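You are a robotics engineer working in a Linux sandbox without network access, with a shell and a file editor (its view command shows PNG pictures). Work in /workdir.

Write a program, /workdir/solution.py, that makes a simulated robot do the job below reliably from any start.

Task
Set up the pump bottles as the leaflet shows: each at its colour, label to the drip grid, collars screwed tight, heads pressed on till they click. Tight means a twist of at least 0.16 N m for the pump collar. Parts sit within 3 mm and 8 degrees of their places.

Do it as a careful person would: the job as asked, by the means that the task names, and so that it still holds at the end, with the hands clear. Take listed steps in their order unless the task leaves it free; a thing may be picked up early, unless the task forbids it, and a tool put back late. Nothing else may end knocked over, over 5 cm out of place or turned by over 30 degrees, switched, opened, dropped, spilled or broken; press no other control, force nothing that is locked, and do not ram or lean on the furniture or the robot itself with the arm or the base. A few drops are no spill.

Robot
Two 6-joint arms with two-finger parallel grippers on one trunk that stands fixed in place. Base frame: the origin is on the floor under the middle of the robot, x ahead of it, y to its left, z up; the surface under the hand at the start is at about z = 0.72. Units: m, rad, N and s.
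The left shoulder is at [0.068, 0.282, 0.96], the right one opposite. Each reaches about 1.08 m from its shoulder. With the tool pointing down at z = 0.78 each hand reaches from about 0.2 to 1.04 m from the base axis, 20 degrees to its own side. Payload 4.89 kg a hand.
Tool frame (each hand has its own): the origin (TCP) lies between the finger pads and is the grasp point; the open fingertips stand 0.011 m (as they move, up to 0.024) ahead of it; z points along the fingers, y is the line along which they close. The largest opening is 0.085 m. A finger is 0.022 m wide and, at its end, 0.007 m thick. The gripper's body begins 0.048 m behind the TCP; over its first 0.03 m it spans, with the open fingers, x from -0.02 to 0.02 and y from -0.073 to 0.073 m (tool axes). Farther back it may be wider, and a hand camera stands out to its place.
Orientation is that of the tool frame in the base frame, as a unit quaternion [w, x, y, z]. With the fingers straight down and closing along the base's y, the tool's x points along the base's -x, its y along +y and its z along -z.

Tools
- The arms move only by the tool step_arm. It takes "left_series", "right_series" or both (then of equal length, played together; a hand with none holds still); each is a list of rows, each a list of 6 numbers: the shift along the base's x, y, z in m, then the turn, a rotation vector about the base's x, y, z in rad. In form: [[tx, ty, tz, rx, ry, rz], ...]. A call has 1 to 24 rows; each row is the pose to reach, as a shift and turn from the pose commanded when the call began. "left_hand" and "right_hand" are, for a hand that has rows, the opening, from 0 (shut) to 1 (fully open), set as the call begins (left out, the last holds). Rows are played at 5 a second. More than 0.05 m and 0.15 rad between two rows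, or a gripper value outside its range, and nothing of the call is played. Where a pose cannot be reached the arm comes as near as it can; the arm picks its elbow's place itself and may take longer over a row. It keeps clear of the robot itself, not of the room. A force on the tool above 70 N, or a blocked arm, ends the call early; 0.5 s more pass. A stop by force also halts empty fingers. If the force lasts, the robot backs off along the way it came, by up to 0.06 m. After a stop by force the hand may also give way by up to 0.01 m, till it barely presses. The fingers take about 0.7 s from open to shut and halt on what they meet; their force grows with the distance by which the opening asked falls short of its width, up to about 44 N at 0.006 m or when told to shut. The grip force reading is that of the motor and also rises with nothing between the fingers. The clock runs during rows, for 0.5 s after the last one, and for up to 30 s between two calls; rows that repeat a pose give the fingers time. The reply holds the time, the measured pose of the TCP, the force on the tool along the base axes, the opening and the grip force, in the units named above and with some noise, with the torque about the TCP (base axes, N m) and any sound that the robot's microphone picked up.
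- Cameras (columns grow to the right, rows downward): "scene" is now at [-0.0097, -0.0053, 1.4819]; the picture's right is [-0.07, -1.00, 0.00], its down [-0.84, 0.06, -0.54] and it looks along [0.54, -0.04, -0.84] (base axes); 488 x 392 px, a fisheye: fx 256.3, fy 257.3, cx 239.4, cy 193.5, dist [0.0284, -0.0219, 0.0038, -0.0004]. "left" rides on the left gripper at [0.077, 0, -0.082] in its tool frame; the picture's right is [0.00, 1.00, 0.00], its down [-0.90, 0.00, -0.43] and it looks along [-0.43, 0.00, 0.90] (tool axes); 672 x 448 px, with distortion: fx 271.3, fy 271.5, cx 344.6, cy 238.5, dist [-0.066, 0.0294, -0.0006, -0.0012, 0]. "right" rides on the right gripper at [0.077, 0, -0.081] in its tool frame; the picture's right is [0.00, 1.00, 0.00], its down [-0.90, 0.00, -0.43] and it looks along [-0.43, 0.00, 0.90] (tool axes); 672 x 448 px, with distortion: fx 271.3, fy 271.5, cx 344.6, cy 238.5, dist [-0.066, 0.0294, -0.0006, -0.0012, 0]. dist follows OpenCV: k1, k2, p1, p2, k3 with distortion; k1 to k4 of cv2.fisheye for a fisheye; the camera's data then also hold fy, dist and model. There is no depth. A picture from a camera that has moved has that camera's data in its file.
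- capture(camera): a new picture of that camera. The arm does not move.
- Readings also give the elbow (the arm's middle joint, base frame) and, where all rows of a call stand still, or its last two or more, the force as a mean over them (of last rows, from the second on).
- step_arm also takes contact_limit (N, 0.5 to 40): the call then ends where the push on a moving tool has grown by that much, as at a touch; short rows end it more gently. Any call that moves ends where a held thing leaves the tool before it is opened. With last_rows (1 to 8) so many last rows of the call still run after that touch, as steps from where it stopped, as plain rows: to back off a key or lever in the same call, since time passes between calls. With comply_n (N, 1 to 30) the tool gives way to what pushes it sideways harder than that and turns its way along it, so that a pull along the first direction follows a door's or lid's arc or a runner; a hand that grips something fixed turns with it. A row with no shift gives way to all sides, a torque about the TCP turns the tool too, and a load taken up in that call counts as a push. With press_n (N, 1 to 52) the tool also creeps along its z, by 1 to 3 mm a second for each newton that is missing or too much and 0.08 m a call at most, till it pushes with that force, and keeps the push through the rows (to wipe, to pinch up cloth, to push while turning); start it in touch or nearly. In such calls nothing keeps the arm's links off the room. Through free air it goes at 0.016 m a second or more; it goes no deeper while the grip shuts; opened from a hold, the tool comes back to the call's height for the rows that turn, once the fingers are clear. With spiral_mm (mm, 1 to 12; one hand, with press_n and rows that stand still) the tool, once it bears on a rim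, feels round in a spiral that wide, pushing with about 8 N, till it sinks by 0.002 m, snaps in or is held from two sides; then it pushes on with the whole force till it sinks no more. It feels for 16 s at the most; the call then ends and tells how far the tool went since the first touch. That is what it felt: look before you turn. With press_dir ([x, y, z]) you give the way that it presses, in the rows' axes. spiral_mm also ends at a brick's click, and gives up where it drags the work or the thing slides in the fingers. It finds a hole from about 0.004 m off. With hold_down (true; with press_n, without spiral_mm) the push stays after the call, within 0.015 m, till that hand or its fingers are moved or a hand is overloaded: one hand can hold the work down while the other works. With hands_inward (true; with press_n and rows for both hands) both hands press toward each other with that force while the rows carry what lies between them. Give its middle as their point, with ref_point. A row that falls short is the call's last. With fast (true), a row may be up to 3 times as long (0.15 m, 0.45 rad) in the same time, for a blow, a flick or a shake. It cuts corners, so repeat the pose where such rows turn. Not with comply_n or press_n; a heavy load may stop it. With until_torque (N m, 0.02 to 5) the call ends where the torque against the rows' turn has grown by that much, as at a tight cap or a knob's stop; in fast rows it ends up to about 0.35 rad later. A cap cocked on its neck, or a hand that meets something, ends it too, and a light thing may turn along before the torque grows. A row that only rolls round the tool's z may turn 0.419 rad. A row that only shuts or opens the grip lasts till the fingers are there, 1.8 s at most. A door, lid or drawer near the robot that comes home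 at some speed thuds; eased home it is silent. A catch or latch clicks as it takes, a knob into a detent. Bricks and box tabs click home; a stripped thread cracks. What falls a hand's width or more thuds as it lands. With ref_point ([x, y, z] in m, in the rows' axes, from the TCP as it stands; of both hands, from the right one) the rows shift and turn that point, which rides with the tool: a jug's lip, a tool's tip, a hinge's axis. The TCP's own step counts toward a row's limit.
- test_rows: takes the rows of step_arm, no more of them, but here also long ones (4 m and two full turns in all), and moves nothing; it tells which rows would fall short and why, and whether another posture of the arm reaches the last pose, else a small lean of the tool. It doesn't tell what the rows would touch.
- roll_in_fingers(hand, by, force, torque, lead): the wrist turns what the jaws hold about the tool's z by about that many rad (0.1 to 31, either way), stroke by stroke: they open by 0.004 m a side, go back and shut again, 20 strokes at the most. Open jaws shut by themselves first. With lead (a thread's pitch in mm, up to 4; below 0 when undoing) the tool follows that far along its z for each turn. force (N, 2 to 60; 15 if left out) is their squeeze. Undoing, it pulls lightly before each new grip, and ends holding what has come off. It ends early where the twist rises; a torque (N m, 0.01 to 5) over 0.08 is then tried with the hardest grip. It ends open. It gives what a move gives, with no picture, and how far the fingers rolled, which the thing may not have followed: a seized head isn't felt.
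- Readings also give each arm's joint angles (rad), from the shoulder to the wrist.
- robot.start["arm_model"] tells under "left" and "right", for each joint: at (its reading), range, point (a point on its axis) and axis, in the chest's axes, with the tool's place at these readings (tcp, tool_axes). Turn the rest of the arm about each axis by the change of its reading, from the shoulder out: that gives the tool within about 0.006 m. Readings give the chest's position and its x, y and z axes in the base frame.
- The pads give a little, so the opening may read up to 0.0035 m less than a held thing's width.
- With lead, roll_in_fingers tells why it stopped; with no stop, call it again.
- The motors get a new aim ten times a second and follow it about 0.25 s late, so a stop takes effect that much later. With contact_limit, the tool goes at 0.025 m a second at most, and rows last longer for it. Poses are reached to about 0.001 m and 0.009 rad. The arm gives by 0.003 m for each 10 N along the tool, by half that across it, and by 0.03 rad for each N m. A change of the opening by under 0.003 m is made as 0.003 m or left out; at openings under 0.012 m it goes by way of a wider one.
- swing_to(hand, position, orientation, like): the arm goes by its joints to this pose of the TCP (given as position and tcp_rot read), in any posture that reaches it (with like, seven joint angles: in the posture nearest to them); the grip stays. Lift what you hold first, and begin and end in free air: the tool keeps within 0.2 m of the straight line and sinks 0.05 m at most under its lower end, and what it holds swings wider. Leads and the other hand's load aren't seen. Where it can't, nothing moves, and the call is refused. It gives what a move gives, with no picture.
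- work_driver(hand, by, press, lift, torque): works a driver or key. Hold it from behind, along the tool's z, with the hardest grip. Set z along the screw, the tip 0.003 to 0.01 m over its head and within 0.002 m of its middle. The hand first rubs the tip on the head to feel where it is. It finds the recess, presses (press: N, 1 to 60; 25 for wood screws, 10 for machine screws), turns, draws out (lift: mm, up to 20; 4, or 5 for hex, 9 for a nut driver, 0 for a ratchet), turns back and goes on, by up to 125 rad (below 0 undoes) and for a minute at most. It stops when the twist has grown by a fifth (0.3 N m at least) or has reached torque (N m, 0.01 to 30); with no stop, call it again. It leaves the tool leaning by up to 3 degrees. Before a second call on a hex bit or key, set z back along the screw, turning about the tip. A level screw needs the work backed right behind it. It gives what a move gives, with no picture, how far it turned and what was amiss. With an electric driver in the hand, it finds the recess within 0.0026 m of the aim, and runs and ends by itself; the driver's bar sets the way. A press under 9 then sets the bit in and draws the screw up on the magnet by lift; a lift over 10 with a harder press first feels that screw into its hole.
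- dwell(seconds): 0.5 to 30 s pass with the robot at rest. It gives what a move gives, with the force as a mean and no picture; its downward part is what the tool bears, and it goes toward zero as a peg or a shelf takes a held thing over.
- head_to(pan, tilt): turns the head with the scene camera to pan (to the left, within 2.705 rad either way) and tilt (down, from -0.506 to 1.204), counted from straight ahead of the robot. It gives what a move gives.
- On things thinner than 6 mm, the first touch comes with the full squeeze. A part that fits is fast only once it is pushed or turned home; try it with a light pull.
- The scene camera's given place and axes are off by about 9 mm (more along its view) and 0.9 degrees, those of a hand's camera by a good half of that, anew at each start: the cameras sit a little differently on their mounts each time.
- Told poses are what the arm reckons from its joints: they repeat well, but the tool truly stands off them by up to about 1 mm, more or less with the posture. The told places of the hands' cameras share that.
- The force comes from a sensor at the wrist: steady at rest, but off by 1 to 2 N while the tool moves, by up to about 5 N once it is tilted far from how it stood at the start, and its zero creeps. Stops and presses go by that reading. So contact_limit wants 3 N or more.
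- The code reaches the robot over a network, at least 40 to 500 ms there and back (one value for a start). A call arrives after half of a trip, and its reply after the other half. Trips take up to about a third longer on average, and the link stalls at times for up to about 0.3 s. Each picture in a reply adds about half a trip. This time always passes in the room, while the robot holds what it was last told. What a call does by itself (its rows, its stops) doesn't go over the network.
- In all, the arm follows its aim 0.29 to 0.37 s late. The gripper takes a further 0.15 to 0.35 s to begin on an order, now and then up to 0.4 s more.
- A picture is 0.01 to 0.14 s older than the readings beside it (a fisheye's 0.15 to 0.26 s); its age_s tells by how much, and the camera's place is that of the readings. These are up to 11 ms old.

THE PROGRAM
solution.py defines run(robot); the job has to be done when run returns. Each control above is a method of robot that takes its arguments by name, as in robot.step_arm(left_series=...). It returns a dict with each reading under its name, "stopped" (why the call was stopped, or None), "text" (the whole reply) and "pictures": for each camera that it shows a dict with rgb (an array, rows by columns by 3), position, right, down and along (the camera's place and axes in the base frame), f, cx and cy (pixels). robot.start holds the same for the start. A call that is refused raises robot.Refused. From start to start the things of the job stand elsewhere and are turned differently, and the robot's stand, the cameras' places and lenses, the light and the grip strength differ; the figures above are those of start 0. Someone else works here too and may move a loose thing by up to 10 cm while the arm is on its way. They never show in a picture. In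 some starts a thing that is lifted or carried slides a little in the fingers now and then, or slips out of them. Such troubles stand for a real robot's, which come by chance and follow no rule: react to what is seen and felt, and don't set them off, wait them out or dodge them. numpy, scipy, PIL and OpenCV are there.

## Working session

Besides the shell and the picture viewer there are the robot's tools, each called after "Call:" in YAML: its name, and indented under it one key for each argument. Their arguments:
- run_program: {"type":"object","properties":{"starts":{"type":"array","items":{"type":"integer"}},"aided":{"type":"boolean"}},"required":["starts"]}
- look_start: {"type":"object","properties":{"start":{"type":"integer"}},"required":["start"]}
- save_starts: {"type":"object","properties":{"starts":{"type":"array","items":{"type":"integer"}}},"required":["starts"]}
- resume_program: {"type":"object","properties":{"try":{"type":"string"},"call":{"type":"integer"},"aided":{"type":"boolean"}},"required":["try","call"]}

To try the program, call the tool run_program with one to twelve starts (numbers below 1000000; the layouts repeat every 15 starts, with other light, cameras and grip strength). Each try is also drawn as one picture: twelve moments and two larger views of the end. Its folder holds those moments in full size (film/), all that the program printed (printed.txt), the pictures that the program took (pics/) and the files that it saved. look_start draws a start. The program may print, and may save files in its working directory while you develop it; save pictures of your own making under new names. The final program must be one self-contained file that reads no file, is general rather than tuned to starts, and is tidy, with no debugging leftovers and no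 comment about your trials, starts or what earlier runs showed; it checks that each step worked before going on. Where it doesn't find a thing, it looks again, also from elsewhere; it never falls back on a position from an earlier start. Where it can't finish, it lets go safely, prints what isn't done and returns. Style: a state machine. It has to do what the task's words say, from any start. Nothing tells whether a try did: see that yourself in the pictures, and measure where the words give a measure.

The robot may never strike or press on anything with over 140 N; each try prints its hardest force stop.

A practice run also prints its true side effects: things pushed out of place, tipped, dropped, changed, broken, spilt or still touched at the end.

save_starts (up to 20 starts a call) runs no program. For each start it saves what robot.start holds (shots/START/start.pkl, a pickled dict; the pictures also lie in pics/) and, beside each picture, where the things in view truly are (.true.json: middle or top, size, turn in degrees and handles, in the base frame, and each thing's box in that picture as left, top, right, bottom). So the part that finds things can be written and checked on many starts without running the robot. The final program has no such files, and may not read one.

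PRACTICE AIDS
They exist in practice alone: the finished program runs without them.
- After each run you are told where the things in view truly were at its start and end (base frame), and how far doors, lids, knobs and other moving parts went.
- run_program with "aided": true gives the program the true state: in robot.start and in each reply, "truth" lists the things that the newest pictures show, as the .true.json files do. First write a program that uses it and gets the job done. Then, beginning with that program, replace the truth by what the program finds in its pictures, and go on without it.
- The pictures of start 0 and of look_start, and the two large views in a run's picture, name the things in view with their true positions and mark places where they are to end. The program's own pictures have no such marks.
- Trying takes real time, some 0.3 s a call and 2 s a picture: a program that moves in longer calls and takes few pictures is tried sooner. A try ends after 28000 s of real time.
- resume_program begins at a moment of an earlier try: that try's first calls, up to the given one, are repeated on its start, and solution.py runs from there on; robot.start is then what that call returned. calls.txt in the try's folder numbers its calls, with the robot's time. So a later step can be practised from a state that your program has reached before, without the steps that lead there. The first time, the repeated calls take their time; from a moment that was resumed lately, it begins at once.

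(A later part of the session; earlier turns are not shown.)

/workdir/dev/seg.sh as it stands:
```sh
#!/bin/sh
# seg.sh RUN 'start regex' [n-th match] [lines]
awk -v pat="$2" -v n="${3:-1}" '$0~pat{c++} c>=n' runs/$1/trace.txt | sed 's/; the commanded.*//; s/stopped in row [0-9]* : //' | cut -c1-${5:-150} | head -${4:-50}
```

```bash
cd /workdir && dev/seg.sh 039_start26 'SEAT . head' 1 30 200; dev/seg.sh 039_start26 'RETIGHTEN' 1 30 200; dev/seg.sh 039_start26 'TIGHTEN' 1 60 200 | tail -22; ls runs/039_start26
```

```text
SEAT 1 head clicked onto the teal bottle
  #366 t811 r3   [857.9 138.4 912.8] j-0.89 F [0.7, 0.5, 0.0] Tz 0.02 o20.9 
  #367 look
    load HEAD d [0.1 0.1 0. ] [ 0.  -0.  -0.2] n 53 firm 0.92 best 0.92
    fit STAND+10 d [ 0.1 -0.2  0.1] [ 0.  0. -0.] n 1239 s 0.79
    fit BOTTLE+2 d [-0.1  0.3  0. ] [ 0.   0.  -0.5] n 178 s 0.81
  #368 t813 r4   [857.7 138.5 905.4] j-0.89 F [0.2, 0.0, 0.1] Tz 0.02 o20.9 
  #369 t816 r18  conta=4 [857.8 138.5 899.9] j-0.89 F [0.4, -0.1, -0.2] Tz 0.02 o20.9 touch
  #370 t818 r4  press=10 [858.1 138.8 899.2] j-0.89 F [-0.6, 0.3, 9.7] Tz 0.02 o20.9 
  #371 t821 r12  press=15 ref_p=[-0.0001749124688634751, 0.00032554112632257604, -0.031734057042199226] [858.  138.5 895.1] j-0.89 F [0.0, 0.7, 13.3] Tz 0.01 o20.9 
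  #372 t824 r12  press=18 ref_p=[-7.491246886348613e-05, 0.0006255411263225708, -0.027634057042199234] [858.4 138.2 893.2] j-0.89 F [-0.3, 1.2, 17.2] Tz -0.05 o20.9 heard: snap
  #373 t825 r3   [858.  138.1 893.3] j-0.89 F [1.0, 0.5, 5.6] Tz 0.01 o20.9 
  #374 t827 r3   [858.1 138.2 893.3] j-0.89 F [0.6, 0.3, 0.6] Tz 0.01 o20.9 
  #375 t829 r1 o=30  [858.1 138.2 893.3] j-0.89 F [0.4, 0.2, 0.3] Tz 0.02 o29.5 
VERIFY 1 head clicked onto the teal bottle
  #376 t830 r3   [857.7 138.4 932.9] j-0.89 F [0.0, 0.7, -0.3] Tz 0.01 o30.1 
  #377 t833 r5 o=85  [857.3 139.3 924.6] j-0.90 F [0.0, 0.3, 0.2] Tz 0.02 o85.1 
  #378 look
    fit STAND+10 d [-0.5 -0.1 -0.4] [ 0.   0.  -0.1] n 1288 s 0.74
    find STAND+10 1.8s [776.3 131.2 719. ] y-151.6 l0.0 n1288 s0.75
    fit BOTTLE+2 d [-0.   0.1  0. ] [0.  0.  0.3] n 153 s 0.87
    exam HEAD d [0.2 0.1 0.2] [-0.2  0.2 -0.4] n 85 s 0.96
RETIGHTEN 1 head clicked onto the teal bottle
  #379 t838 r2 o=42  [857.7 138.1 910.4] j-0.72 F [0.1, 0.4, 0.1] Tz 0.01 o42.5 
  #380 t841 r13  conta=5 [857.8 138.3 860.3] j-0.72 F [0.4, 0.1, 0.1] Tz 0.02 o42.5 
  #381 t843 r1 o=0  [857.8 138.3 860.4] j-0.72 F [0.4, 0.2, 0.1] Tz 0.02 o32.4 
  #382 t845 r3   [857.9 138.3 860.3] j-0.72 F [-0.6, 0.2, 5.6] Tz 0.02 o32.4 
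  #383 t846 r3   [858.  138.4 860.3] j-0.73 F [-1.1, 0.8, 7.0] Tz 0.09 o32.4 
  #384 t848 r3   [857.8 138.5 860.3] j-0.76 F [-1.2, 0.5, 5.5] Tz 0.24 o32.4 
  #385 t849 r3   [857.7 138.4 860.3] j-0.77 F [-0.9, 0.3, 5.6] Tz 0.25 o32.4 
RETIGHTEN 1 head clicked onto the teal bottle
  #379 t838 r2 o=42  [857.7 138.1 910.4] j-0.72 F [0.1, 0.4, 0.1] Tz 0.01 o42.5 
  #380 t841 r13  conta=5 [857.8 138.3 860.3] j-0.72 F [0.4, 0.1, 0.1] Tz 0.02 o42.5 
  #381 t843 r1 o=0  [857.8 138.3 860.4] j-0.72 F [0.4, 0.2, 0.1] Tz 0.02 o32.4 
  #382 t845 r3   [857.9 138.3 860.3] j-0.72 F [-0.6, 0.2, 5.6] Tz 0.02 o32.4 
  #383 t846 r3   [858.  138.4 860.3] j-0.73 F [-1.1, 0.8, 7.0] Tz 0.09 o32.4 
  #384 t848 r3   [857.8 138.5 860.3] j-0.76 F [-1.2, 0.5, 5.5] Tz 0.24 o32.4 
  #385 t849 r3   [857.7 138.4 860.3] j-0.77 F [-0.9, 0.3, 5.6] Tz 0.25 o32.4 
  #386 t850 r3   [857.8 138.4 860.3] j-0.78 F [-0.5, 0.3, 5.2] Tz 0.25 o32.4 
  #387 t852 r3   [857.8 138.3 860.3] j-0.79 F [-0.7, 0.4, 5.3] Tz 0.24 o32.4 
  #388 t854 r3   [857.9 138.2 860.3] j-0.80 F [-0.9, 0.7, 5.1] Tz 0.23 o32.4 
  #389 t855 r3   [857.9 138.1 860.3] j-0.81 F [-0.9, 0.4, 5.4] Tz 0.23 o32.0 
  #390 t856 r3   [858.  137.9 860.2] j-0.83 F [-1.1, 0.5, 5.1] Tz 0.21 o32.0 
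  #391 t858 r3   [858.  137.9 860.2] j-0.84 F [-1.0, 0.6, 5.2] Tz 0.20 o32.0 
  #392 t859 r3   [858.  137.8 860.1] j-0.85 F [-1.1, 0.5, 5.5] Tz 0.20 o32.0 
  #393 t861 r3   [858.1 138.  860.1] j-0.87 F [-1.4, -0.2, 5.2] Tz 0.17 o32.0 
  #394 t862 r3   [858.1 137.7 860.2] j-0.88 F [-1.3, 0.0, 5.3] Tz 0.15 o32.0 
  #395 t863 r3   [858.1 137.7 860.1] j-0.89 F [-1.3, 0.1, 5.2] Tz 0.13 o32.0 
  #396 t865 r3   [858.1 138.  860.1] j-0.90 F [-1.3, -0.9, 5.0] Tz 0.06 o31.7 
  #397 t866 r3   [858.2 137.7 860. ] j-0.92 F [-1.0, 0.3, 5.1] Tz 0.03 o31.7 
  #398 t868 r3   [858.1 137.8 860. ] j-0.94 F [-1.5, -1.5, 5.3] Tz 0.12 o31.7 
  #399 t869 r3   [858.1 137.6 859.9] j-0.95 F [-1.5, 0.3, 5.4] Tz 0.18 o31.7 
  #400 t871 r3   [858.2 137.8 859.9] j-0.96 F [-1.6, -1.1, 5.4] Tz 0.23 o31.1 
  #401 t872 r3   [858.1 137.9 859.9] j-0.98 F [-1.7, -1.3, 5.1] Tz 0.30 o31.1 
  #402 t873 r3   [858.1 137.8 859.9] j-0.98 F [-0.4, -0.6, 2.5] Tz 0.24 o31.1 
  #403 t875 r3   [858.1 138.2 860. ] j-0.99 F [-0.4, -1.4, 0.2] Tz 0.21 o31.1 
  #404 t876 r1 o=42  [858.1 138.  860. ] j-0.99 F [-0.2, 0.1, -0.1] Tz 0.02 o42.5 
VERIFY 2 head clicked onto the teal bottle
  #405 t878 r3   [857.8 138.  900.3] j-0.99 F [-0.2, 0.1, -0.8] Tz 0.01 o42.5 
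  #406 t880 r5 o=85  [857.  138.8 925.3] j-0.90 F [-0.1, 0.0, -0.2] Tz 0.01 o85.1 
  #202 t463 r3   [857.6 138.8 859.2] j-0.97 F [0.7, 0.7, 3.0] Tz 0.23 o31.1 
  #203 t465 r3   [857.6 138.8 859.3] j-0.97 F [1.0, 0.6, 0.4] Tz 0.18 o31.1 
  #204 t466 r1 o=42  [857.7 138.8 859.3] j-0.98 F [1.1, 0.8, 0.5] Tz 0.00 o42.5 
VERIFY 2 collar tight on the teal bottle
  #205 t467 r3   [857.6 139.8 900.3] j-0.98 F [1.3, 0.6, 0.2] Tz -0.01 o42.5 
  #206 t469 r5 o=85  [857.8 139.5 925. ] j-0.88 F [1.1, 0.6, 0.3] Tz 0.00 o84.8 
  #207 look
    fit STAND+7 d [ 0.1 -0.1 -0.1] [ 0.   0.  -0.1] n 1294 s 0.73
    find STAND+7 1.6s [776.7 131.  718.6] y-151.0 l0.0 n1293 s0.73
    fit BOTTLE+1 d [-0.2 -0.1  0. ] [ 0.   0.  -0.7] n 151 s 0.86
    exam COLLAR_TOP d [-0. -0.  1.] [ 0.1 -0.   0. ] n 57 s 0.63
CHOOSE 1 collar tight on the teal bottle
APPROACH 1 collar tight on the orange bottle
    plan 0.2s [ 556.9 -118.1  723.9] y-0.0 l0.0 heading -30 tilt -0 stretch 0.621 roll 0.12 cost 0.1 w 32.0
  #208 t476 r14 o=41  [ 557.3 -117.9  923.8] j0.12 F [1.0, 0.6, 0.3] Tz 0.01 o40.9 
  #209 look
    find COLLAR_TOP 0.0s [ 556.6 -118.3  723.8] y-120.0 l0.0 n96 s0.90
GRASP 1 collar tight on the orange bottle
  #210 t483 r20  conta=5 [ 556.7 -118.2  780.3] j0.12 F [0.8, 0.8, 0.8] Tz 0.02 o40.9 
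  #211 look
    fit COLLAR_TOP d [ 0.4  0.  -0.5] [0. 0. 0.] n 96 s 0.90
    fit COLLAR_TOP d [ 0.2  0.1 -0.1] [0. 0. 0.] n 192 s 0.90
calls.txt
film
film.png
pics
printed.txt
solution.py
trace.txt
```

```bash
cd /workdir && dev/seg.sh 039_start23 'SEAT . head clicked onto the purple' 1 100 170 | cut -c1-170
```

```text
SEAT 1 head clicked onto the purple bottle
  #413 t970 r3   [684.4  44.2 913.7] j0.16 F [-0.2, 0.1, 0.1] Tz 0.01 o20.8 
  #414 look
    load HEAD d [-0.  0.  0.] [ 0.  -0.  -0.1] n 52 firm 0.88 best 0.90
    fit STAND+12 d [0.1 0.2 0.2] [0. 0. 0.] n 1315 s 0.67
    find STAND+12 1.8s [668.9 124.4 719.3] y-101.3 l0.0 n1315 s0.67
    fit BOTTLE+2 d [-0.4  0.4  0. ] [ 0.   0.  -0.7] n 188 s 0.77
  #415 t974 r4   [684.4  45.2 907.1] j0.15 F [-0.1, 0.5, 0.1] Tz 0.03 o20.8 
  #416 t977 r18  conta=4 [684.4  45.2 901.3] j0.15 F [0.3, 0.2, 0.7] Tz 0.03 o20.8 touch
  #417 t979 r4  press=10 [684.6  44.9 900. ] j0.15 F [-0.1, 0.6, 9.9] Tz 0.03 o20.8 
  #418 t982 r12  press=15 ref_p=[0.0007013113712165397, 3.573272669061406e-05, -0.03269250057471795] [684.9  44.6 898.4] j0.15 F [-1.2, 0.4, 15.7] Tz -0.03 o20.8 
  #419 t985 r12  press=18 ref_p=[0.0004013113712165728, 0.0003357327266906157, -0.031092500574717907] [684.6  44.3 897.4] j0.15 F [-0.3, 0.0, 18.2] Tz -0.06 o20.8 
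  #420 t989 r12  press=18 ref_p=[0.0007013113712165397, 0.0006357327266906174, -0.030092500574717906] [685.2  44.5 895.9] j0.15 F [0.0, -0.4, 17.1] Tz -0.03 o20.8 
  #421 t992 r12  press=20 ref_p=[0.0001013113712164948, 0.0004357327266906186, -0.02859250057471796] [685.6  44.3 893.5] j0.15 F [-0.6, -0.1, 19.5] Tz -0.03 o20.8 heard: 
  #422 t994 r3   [684.1  45.  894. ] j0.15 F [0.7, 0.2, 3.0] Tz 0.01 o20.8 
  #423 t995 r3   [684.1  44.9 893.9] j0.15 F [0.3, 0.1, 0.5] Tz 0.00 o20.8 
  #424 t997 r1 o=30  [684.1  44.9 894. ] j0.15 F [0.1, 0.2, 0.0] Tz 0.00 o30.0 
VERIFY 1 head clicked onto the purple bottle
  #425 t998 r3   [684.2  44.6 934. ] j0.15 F [0.2, 0.3, -0.1] Tz 0.00 o30.0 
  #426 t1001 r5 o=85  [685.9  44.6 932.9] j0.16 F [-0.4, 0.1, -0.3] Tz 0.01 o85.2 
  #427 look
    fit STAND+12 d [-0.3 -0.   0.2] [ 0.   0.  -0.1] n 1347 s 0.66
    find STAND+12 1.9s [668.7 124.4 719.6] y-101.5 l0.0 n1345 s0.65
    fit BOTTLE+2 d [-0.3  0.4 -0. ] [0.  0.  0.9] n 147 s 0.76
    exam HEAD d [ 0.  -0.  -1.3] [ 0.  -0.  -0.3] n 85 s 0.94
RETIGHTEN 1 head clicked onto the purple bottle
  #428 t1006 r2 o=42  [685.1  44.6 910.7] j0.33 F [0.1, 0.1, -0.2] Tz 0.02 o42.4 
  #429 t1009 r13  conta=5 [684.9  44.5 860.5] j0.33 F [0.0, 0.0, -0.1] Tz 0.04 o42.4 
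  #430 t1011 r1 o=0  [684.9  44.4 860.7] j0.33 F [0.0, 0.4, 0.2] Tz 0.03 o31.2 
  #431 t1013 r3   [685.   44.3 860.6] j0.33 F [-0.9, 0.8, 5.9] Tz 0.04 o31.2 
  #432 t1014 r3   [685.2  44.2 860.6] j0.31 F [-0.9, 0.6, 6.4] Tz 0.03 o31.2 
  #433 t1016 r3   [685.7  44.1 860.7] j0.29 F [-1.3, 1.0, 5.8] Tz 0.03 o31.2 
  #434 t1017 r3   [685.8  44.5 860.7] j0.27 F [-1.2, -0.5, 6.1] Tz 0.02 o31.2 
  #435 t1019 r3   [686.   44.3 860.7] j0.25 F [-0.5, 0.2, 5.7] Tz 0.04 o31.2 
  #436 t1020 r3   [685.6  44.2 860.7] j0.24 F [0.6, 1.0, 6.0] Tz 0.03 o31.2 
  #437 t1022 r3   [685.9  44.3 860.6] j0.21 F [-0.7, 0.7, 5.8] Tz 0.03 o31.2 
  #438 t1023 r3   [685.5  44.2 860.6] j0.20 F [0.4, 0.2, 6.0] Tz 0.03 o31.2 
  #439 t1025 r3   [685.8  44.2 860.6] j0.17 F [-0.7, 0.3, 6.0] Tz 0.02 o31.2 
  #440 t1026 r3   [685.9  44.1 860.6] j0.15 F [-1.7, 0.8, 5.9] Tz 0.06 o31.2 
  #441 t1028 r3   [685.6  44.3 860.6] j0.13 F [0.1, 0.0, 5.8] Tz 0.02 o31.2 
  #442 t1029 r3   [685.5  44.1 860.6] j0.11 F [0.0, 0.9, 5.7] Tz 0.04 o31.2 
  #443 t1031 r3   [685.9  44.5 860.6] j0.09 F [-0.9, -0.5, 5.7] Tz 0.00 o31.2 
  #444 t1032 r3   [685.7  44.4 860.6] j0.07 F [-0.7, 0.8, 5.9] Tz 0.05 o31.2 
  #445 t1034 r3   [685.8  44.2 860.6] j0.05 F [-1.7, 0.7, 6.2] Tz 0.04 o31.2 
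  #446 t1036 r3   [685.8  44.1 860.6] j0.04 F [-1.3, 0.8, 6.0] Tz 0.05 o31.2 
  #447 t1037 r3   [685.9  44.2 860.6] j0.01 F [-1.8, 0.3, 5.7] Tz 0.05 o31.2 
  #448 t1038 r3   [685.9  44.1 860.5] j-0.01 F [-1.9, 0.8, 5.8] Tz 0.06 o31.2 
  #449 t1040 r3   [685.8  44.1 860.5] j-0.03 F [-1.7, 0.9, 5.9] Tz 0.06 o31.2 
  #450 t1042 r3   [685.8  44.1 860.5] j-0.05 F [-1.6, 0.8, 6.2] Tz 0.05 o31.2 
  #451 t1043 r3   [685.8  43.9 860.5] j-0.07 F [-1.5, 0.3, 5.9] Tz 0.05 o31.2 
  #452 t1045 r3   [685.8  44.3 860.5] j-0.09 F [-1.4, -0.3, 6.1] Tz 0.02 o31.2 
  #453 t1046 r3   [685.7  44.2 860.5] j-0.11 F [-0.3, 0.6, 5.5] Tz 0.05 o31.2 
  #454 t1048 r3   [685.8  44.2 860.5] j-0.13 F [-1.2, 1.2, 6.2] Tz 0.04 o31.2 
  #455 t1049 r3   [685.8  44.1 860.5] j-0.15 F [-1.1, 0.9, 6.2] Tz 0.06 o31.2 
  #456 t1051 r3   [685.8  44.5 860.5] j-0.17 F [-1.1, -0.8, 5.9] Tz 0.06 o31.2 
  #457 t1052 r3   [685.7  44.3 860.5] j-0.17 F [-0.6, -0.1, 2.4] Tz 0.04 o31.2 
  #458 t1054 r3   [685.3  44.3 861.6] j-0.17 F [-0.1, 0.2, -0.3] Tz 0.04 o31.2 
  #459 t1055 r1 o=42  [685.3  44.3 861.7] j-0.17 F [-0.2, 0.0, -0.6] Tz 0.05 o42.4 
VERIFY 2 head clicked onto the purple bottle
  #460 t1057 r3   [684.6  44.4 900.7] j-0.17 F [0.0, 0.6, -0.4] Tz 0.01 o42.4 
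  #461 t1059 r7 o=85  [684.9  44.8 932.5] j0.15 F [0.0, 0.0, -0.1] Tz 0.00 o85.2 
  #462 look
    fit STAND+12 d [ 0.4 -0.1  0. ] [0.  0.  0.1] n 1348 s 0.63
    find STAND+12 1.8s [669.1 124.3 719.6] y-101.3 l0.0 n1348 s0.63
    fit BOTTLE+2 d [-0.3  0.5  0. ] [ 0.   0.  -0.7] n 152 s 0.78
    exam HEAD d [ 0.  -0.1 -1. ] [ 0.1 -0.  -2. ] n 85 s 0.91
RETIGHTEN 2 head clicked onto the purple bottle
  #463 t1064 r2 o=42  [685.9  45.1 911.2] j0.33 F [0.0, 0.1, -0.2] Tz 0.00 o42.4 
  #464 t1067 r13  conta=5 [686.   44.8 860.8] j0.33 F [-0.2, 0.4, 0.0] Tz 0.02 o42.4 
  #465 t1070 r1 o=0  [686.   44.7 860.9] j0.33 F [-0.2, 0.5, 0.1] Tz 0.02 o31.6 
  #466 t1071 r3   [686.1  44.6 860.8] j0.33 F [-1.0, 0.4, 5.9] Tz 0.03 o31.6 
  #467 t1073 r3   [686.2  44.5 860.8] j0.31 F [-1.5, 0.9, 5.9] Tz 0.08 o31.6 
  #468 t1074 r3   [686.2  44.4 860.8] j0.30 F [-1.5, 0.8, 6.1] Tz 0.10 o31.6 
  #469 t1076 r3   [686.1  44.3 860.8] j0.27 F [-1.0, 0.4, 5.9] Tz 0.11 o31.6 
  #470 t1077 r3   [686.1  44.5 860.8] j0.26 F [-1.0, -1.0, 6.0] Tz 0.16 o31.6 
  #471 t1079 r3   [686.1  44.4 860.8] j0.25 F [-1.8, 0.4, 6.3] Tz 0.17 o31.6 
  #472 t1080 r3   [686.1  44.3 860.8] j0.23 F [-1.5, 0.7, 6.5] Tz 0.21 o31.6 
  #473 t1082 r3   [686.1  44.2 860.8] j0.22 F [-1.6, 0.9, 6.1] Tz 0.25 o31.6 
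  #474 t1083 r3   [686.1  44.3 860.8] j0.21 F [-1.4, 0.7, 5.9] Tz 0.29 o31.6 
  #475 t1085 r3   [686.1  44.2 860.8] j0.20 F [-1.7, 0.8, 6.5] Tz 0.28 o31.6 
  #476 t1086 r3   [686.1  44.5 860.8] j0.19 F [-1.3, -1.0, 6.3] Tz 0.31 o31.6 
  #477 t1088 r3   [686.   44.3 860.8] j0.19 F [-0.7, -0.3, 2.8] Tz 0.22 o31.6 
  #478 t1090 r3   [686.   44.3 861. ] j0.18 F [-0.2, 0.0, 0.1] Tz 0.18 o31.6 
  #479 t1092 r1 o=42  [686.1  45.1 861.4] j0.18 F [0.0, -0.1, 0.3] Tz 0.00 o42.4 
VERIFY 3 head clicked onto the purple bottle
  #480 t1094 r3   [686.   45.1 901.7] j0.18 F [-0.1, 0.5, -0.2] Tz 0.02 o42.4 
  #481 t1096 r5 o=85  [685.8  44.2 933.6] j0.15 F [0.0, 0.3, -0.1] Tz 0.02 o84.8 
  #482 look
    fit STAND+12 d [-0.2 -0.1  0. ] [ 0.  0. -0.] n 1345 s 0.66
    find STAND+12 1.8s [668.8 124.2 719.6] y-101.4 l0.0 n1345 s0.66
    fit BOTTLE+2 d [-0.3  0.4  0. ] [ 0.   0.  -0.8] n 152 s 0.78
    exam HEAD d [ 0.  -0.1 -1.1] [ 0.1 -0.  -4. ] n 87 s 0.95
CHOOSE 1 head clicked onto the purple bottle
INSPECT 1 head clicked onto the purple bottle
  #483 t1101 r7 o=85  [626.3 132.4 932.6] j0.06 F [-0.1, -0.1, -0.3] Tz 0.01 o84.8 
  #484 look
    fit STAND+13 d [-0.   0.2 -0.2] [ 0.   0.  -0.1] n 1263 s 0.77
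    exam GRID d [-0.1 -0.   0.4] [-0.  -0.1  0.2] n 275 s 0.71
  #485 t1104 r7 o=85  [715.8 192.  933.2] j-0.06 F [-0.2, 0.1, -0.3] Tz 0.02 o84.8 
  #486 look
```

```bash
cd /workdir && cat dev/rec.py; cat dev/base.py | head -60; sed -n 130,289p src/d_search.py
```

```text
exec(open('/workdir/dev/base.py').read())
SH={k:v for k,v in list(globals().items()) if isinstance(v,Shape)}
def TK(r): return {'GRID':GRID_TUMBLED,'INSERT':INSERT_TUMBLED,'COLLAR':COLLAR_TUMBLED,'HEAD':HEAD_TUMBLED}.get(r['shape']) or bottle_tumbled(r['feature'])
def records(run):
    d=glob.glob(f'/workdir/runs/{run}*')[0]
    return pickle.load(open(d+'/tumbled.pkl','rb'))
def recscene(run,r):
    d=glob.glob(f'/workdir/runs/{run}*')[0]
    L=[int(l.split()[0][1:]) for l in open(d+'/trace.txt') if l.rstrip().endswith(' look')]
    calls=[c for c in L if c<=r['call']][-r['n']:]
    V=[mkview(runpic(run,c),Pose(*r['mount'])) for c in calls]
    return V,[(SH[n],Pose(p,R)) for n,p,R in r['screens']],[Pose(*h) for h in r['hints']]
import sys,glob,os,json,pickle,time
sys.path.insert(0,'/workdir/dev')
for _f in sorted(glob.glob('/workdir/src/[a-e]_*.py')): exec(open(_f).read())
from util import load,save
def fmt(p): return '%s yaw %.2f lean %.2f'%((p.p*1e3).round(2),p.yaw/DEG,p.lean/DEG)
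CAM=Pose([0.07675,0,-0.0814],Rotation.from_matrix(np.array([[0,1,0],[-0.9026,0,-0.4305],[-0.4305,0,0.9026]]).T).as_matrix())
def mkview(path,mount=Pose(),w=0.085):
    v=View(load(path),mount); v.screens=[(gripper_shape(w),v.told@CAM.inverse())]; return v
def tile(ims,cols):
    h=max(i.shape[0] for i in ims); w=max(i.shape[1] for i in ims); rows=(len(ims)+cols-1)//cols
    W=np.zeros((rows*h,cols*w,3),'u1')
    for k,i in enumerate(ims): W[(k//cols)*h:(k//cols)*h+i.shape[0],(k%cols)*w:(k%cols)*w+i.shape[1]]=i
    return W
def draw(view,items,scale=3,crop=None):
    im=cv2.resize(view.rgb.astype('u1'),None,fx=scale,fy=scale,interpolation=cv2.INTER_CUBIC); allp=[]
    for it in items:
        pts,px,nr=view.outline(it[0],it[1],it[2] if len(it)>2 else ())
        if not len(px): continue
        allp.append(px); off,st=view.find_edges(px,nr,1.5)
        for p,o,s in zip(px,off,st):
            q=(p+0.5)*scale-0.5
            cv2.circle(im,(int(q[0]*8),int(q[1]*8)),7,(0,255,0) if abs(o)<0.8 and s>7 else (255,0,0),-1,cv2.LINE_AA,3)
    if crop=='auto' and allp:
        a=np.vstack(allp); lo=np.maximum(a.min(0)-12,0).astype(int); hi=(a.max(0)+12).astype(int); crop=(*lo,*hi)
    if crop is not None and crop!='auto': im=im[crop[1]*scale:crop[3]*scale,crop[0]*scale:crop[2]*scale]
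    return im
M13=Pose(np.array([-1.46,1.66,-3.3])*MM,turn(np.array([-0.18,-0.06,-0.89])*DEG))
def runpic(run,call):
    """picture file of the look with this call number in the trace"""
    d=glob.glob(f'/workdir/runs/{run}*')[0]
    looks=[int(l.split()[0][1:]) for l in open(d+'/trace.txt') if l.rstrip().endswith(' look')]
    return sorted(glob.glob(d+'/pics/*left.png'),key=lambda p:int(os.path.basename(p).split('_')[0]))[1:][looks.index(int(call))]
import re
def mount(s):
    if s==13: return M13
    mp,mR,sp,sR=pickle.load(open(f'/tmp/mo{s}.pkl','rb')); return Pose(mp,mR)
def looks(run,pat):
    L=open(f'/workdir/runs/{run}/trace.txt').read().split('\n')
    return [[int(m.split()[0][1:]) for m in L[i+1:i+7] if m.endswith(' look')][0] for i,l in enumerate(L) if re.match(pat,l)]
        origins, yaws, score = (a[rating > 0.3] for a in (origins, yaws, score * rating))
    spots = []
    while len(score) and len(spots) < most:
        best = score.argmax()
        spots.append((score[best], Pose.upright(*origins[best], yaws[best])))
        apart = np.linalg.norm(origins - origins[best], axis=1) > 15 * MM
        apart |= np.abs(wrap(yaws - yaws[best])) > 150 * DEG
        origins, yaws, score = origins[apart], yaws[apart], score[apart]
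    return spots


def distinct(fits, support, shape, spacing):
    """The well supported fits, the surest first, and only one for each thing."""
    found = []
    for fit in sorted(fits, key=lambda fit: -fit.evidence):
        middle = fit.pose.at(shape.middle)
        if fit.support > support and all(np.linalg.norm(other.pose.at(shape.middle) - middle) > spacing for other in found):
            found.append(fit)
    return found


def find(look, views, centre, radius, screens=(), hints=(), freedoms=standing):
    """All things of one look within a circle, the surest first. Hints are poses to try in any case."""
    def fit(pose):
        return fit_shape(look.shape, pose, views, freedoms(pose), look.reaches, screens)

    fits = []
    spots = sorted((s for view in views for s in spot(look, view, centre, radius, screens)), key=lambda s: -s[0])
    for pose in [*hints, *(pose for _, pose in spots[:16])]:
        if not any(other.pose.distance(pose) < 4 * MM and other.support > look.support + 0.1 for other in fits):
            first = fit(pose)
            if first.evidence > 0:
                best = max([first] + [fit(first.pose @ other) for other in look.lookalikes], key=lambda f: f.evidence)
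                if best.count > 40:
                    fits.append(best)
    return distinct(fits, look.support, look.shape, look.spacing)


@dataclass(eq=False)
class Tumbled:
    """How a thing looks that may have fallen. Angles are in degrees."""
    shape: Shape
    feature: str
    thickness: float
    rests: list         # the ways in which it can lie: how far its axis leans, and its spin about that axis
    lookalikes: tuple
    mirrors: bool = False   # only its upper side shows its own colour
    support: float = 0.74

    @cached_property
    def probes(self):
        """Points within the shape and just around it, from its middle."""
        points = RANDOM.uniform(self.shape.low - 6 * MM, self.shape.high + 6 * MM, (30000, 3))
        depth = self.shape.depth(points)
        return [points[where][:150] - self.shape.middle
                for where in (np.abs(depth - 1.5 * MM) < MM, np.abs(depth + 4 * MM) < 2 * MM)]

    def rate(self, views, middles, turns):
        """How well each pose lies on the thing's colour, or on white, and how little of that colour is left around it."""
        inner, outer = (points @ turns.swapaxes(1, 2) + middles[:, None] for points in self.probes)
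        if self.mirrors:
            inner = np.take_along_axis(inner, np.argsort(-inner[..., 2:], 1)[:, :30], 1)
        return sum(1.6 * np.maximum(view.feature(self.feature, inner), 0.7 * view.feature("grey", inner)).mean(1)
                   - view.feature(self.feature, outer).mean(1) for view in views)

    def climb(self, views, patch, rest):
        """From poses scattered over a patch, vary the best ones less and less; gives a rating and a pose."""
        middles = RANDOM.choice(patch, 500)
        turns = Rotation.from_euler("ZYZ", [(yaw, *rest) for yaw in np.linspace(0, 360, 500)], degrees=True)
        for spread in (1, 0.8, 0.6, 0.4, 0.3, 0.2, 0):
            ratings = self.rate(views, middles, turns.as_matrix())
            best = np.argsort(-ratings)[:10].repeat(15)
            middles = middles[best] + RANDOM.normal(0, spread * self.thickness / 7, (150, 3))
            turns = Rotation.from_rotvec(RANDOM.normal(0, spread * np.array([0.07, 0.07, 0.2]), (150, 3))) * turns[best]
        return ratings.max(), Pose(middles[0], turns[0].as_matrix()) @ Pose(-self.shape.middle)

    def spot(self, views, centre, radius, screens):
        """Poses that suit the patches of its colour that no known thing accounts for."""
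        views = [view.without([thing for thing in screens if thing[0] not in (STAND, TRAY, RACK)]) for view in views]
        middles = places(centre, radius, radius / 80, np.arange(TABLE_Z + 7 * MM, RACK_Z, 4 * MM))
        score = np.sort([view.patchiness(self.feature, middles, self.thickness) for view in views], 0)[:-1].sum(0)
        middles = middles[np.argsort(-score)[:40000]]
        for shape, pose in screens:
            middles = middles[shape.depth(pose.local(middles)) < -4 * MM]
        spots = []
        for _ in range(8):
            near = np.linalg.norm(middles - middles[:1], axis=1) < np.linalg.norm(self.shape.high - self.shape.middle)
            patch, middles = middles[near], middles[~near]
            spots += [self.climb(views, patch[:len(patch) // 4 + 1], rest) for rest in self.rests if len(patch)]
        return [pose for _, pose in sorted(spots, key=lambda rated: -rated[0])[:12]]

    def freedoms(self, pose):
        slides = [slide(axis, 3 * MM) for axis in np.eye(3)]
        return slides + [swing(axis, pose.at(self.shape.middle), 8 * DEG) for axis in pose.R.T]

    def fit(self, pose, views, screens, reaches=(5, 3, 2, 1.5)):
        return fit_shape(self.shape, pose, views, self.freedoms(pose), reaches, screens)

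    def settle(self, fit, views, screens):
        """Try poses near a fit, and those that look like it, for as long as that brings a gain."""
        last = -np.inf
        while fit.evidence > last + 8:
            last = fit.evidence
            poses = [fit.pose.twisted(nudge) for nudge in RANDOM.normal(0, 1.5, (8, 6)) @ self.freedoms(fit.pose)]
            poses += [fit.pose @ other for other in self.lookalikes]
            middle = Pose(self.shape.middle)
            poses += [(fit.pose @ middle).spun(angle * DEG) @ middle.inverse() for angle in range(30, 360, 30)]
            fit = max([fit] + [self.fit(pose, views, screens) for pose in poses], key=lambda other: other.evidence)
        return fit

    def rests_on(self, pose, things):
        """Whether it touches a floor or one of these things."""
        skin = pose.at(self.shape.skin)
        gaps = [-shape.depth(other.local(skin)).max() for shape, other in things]
        return -8 * MM < min(gaps + [skin[:, 2].min() - TRAY_Z]) < 4 * MM

    def find(self, views, centre, radius, screens, hints=()):
        poses = (*hints, *self.spot(views, centre, radius, screens))
        fits = sorted((self.fit(pose, views, screens, (8, 5, 3, 2, 1.5)) for pose in poses), key=lambda fit: -fit.evidence)
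        fits = [self.settle(fit, views, screens) for fit in fits[:4]]
        return distinct([fit for fit in fits if self.rests_on(fit.pose, screens)], self.support, self.shape, self.thickness)


def upturned(shape):
    """A thing's pose, in its own frame, when turned on its head about its y axis."""
    return Pose(EZ * shape.high[2], turn(EY * np.pi))


def bottle_tumbled(colour):
    end_for_end = Pose(EZ * 98.2 * MM, turn(EY * np.pi))
    return Tumbled(BOTTLE, colour, 45 * MM, [(0, 0), (70, 0), (90, 0), (110, 0)], (*QUARTER_TURNS, end_for_end))


GRID_TUMBLED = Tumbled(GRID, "grey", 36 * MM, [(0, 0), (12, 0), (15, 90)], BAR_SHIFTS)
INSERT_TUMBLED = Tumbled(INSERT, "grey", 16 * MM, [(40, 0), (65, 0), (83, 0), (97, 0), (115, 0)], ())
COLLAR_TUMBLED = Tumbled(COLLAR, "grey", 28 * MM, [(0, 0), (90, 0), (180, 0)], (upturned(COLLAR),), mirrors=True)
HEAD_TUMBLED = Tumbled(HEAD, "grey", 20 * MM, [(0, 0), (90, 16), (90, 164), (180, 0)], (upturned(HEAD),))


def calibrate_mount(views, stand):
    """Correct the views' mount so that the stand shows in one place from all of them; gives the stand's fit."""
    spread = np.array([5 * MM, 5 * MM, 9 * MM, DEG, DEG, DEG])
    marks = np.array(dots((-100, 0, 100), 55, STAND_TOP) + dots((-100, 100), -55, STAND_FLOOR)) * MM
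    sightings = [(view, view.project(fit.pose.at(marks))) for view in views
                 for fit in find(STAND_LOOK, [view], stand.p, 40 * MM, freedoms=adrift)[:1] if fit.support > 0.7]
    if len(sightings) < 3:
        return Fit(stand, 0, 0.0)

    def poses(x):
        return Pose(x[:3], turn(x[3:6])), stand.shifted((x[6], x[7], 0)).spun(x[8])

    def misses(x):
        mount, placed = poses(x)
        return np.r_[np.ravel([view.project(placed.at(marks), view.told @ mount) - seen for view, seen in sightings]),
                     x[:6] / spread]

    mount, stand = poses(least_squares(misses, np.zeros(9), loss="soft_l1", x_scale=0.01).x)
    for view in views:
        view.camera = view.told @ mount
    return fit_shape(STAND, stand, views, standing(stand), (3, 2, 1.5, 1.5), mount_spread=spread)
```

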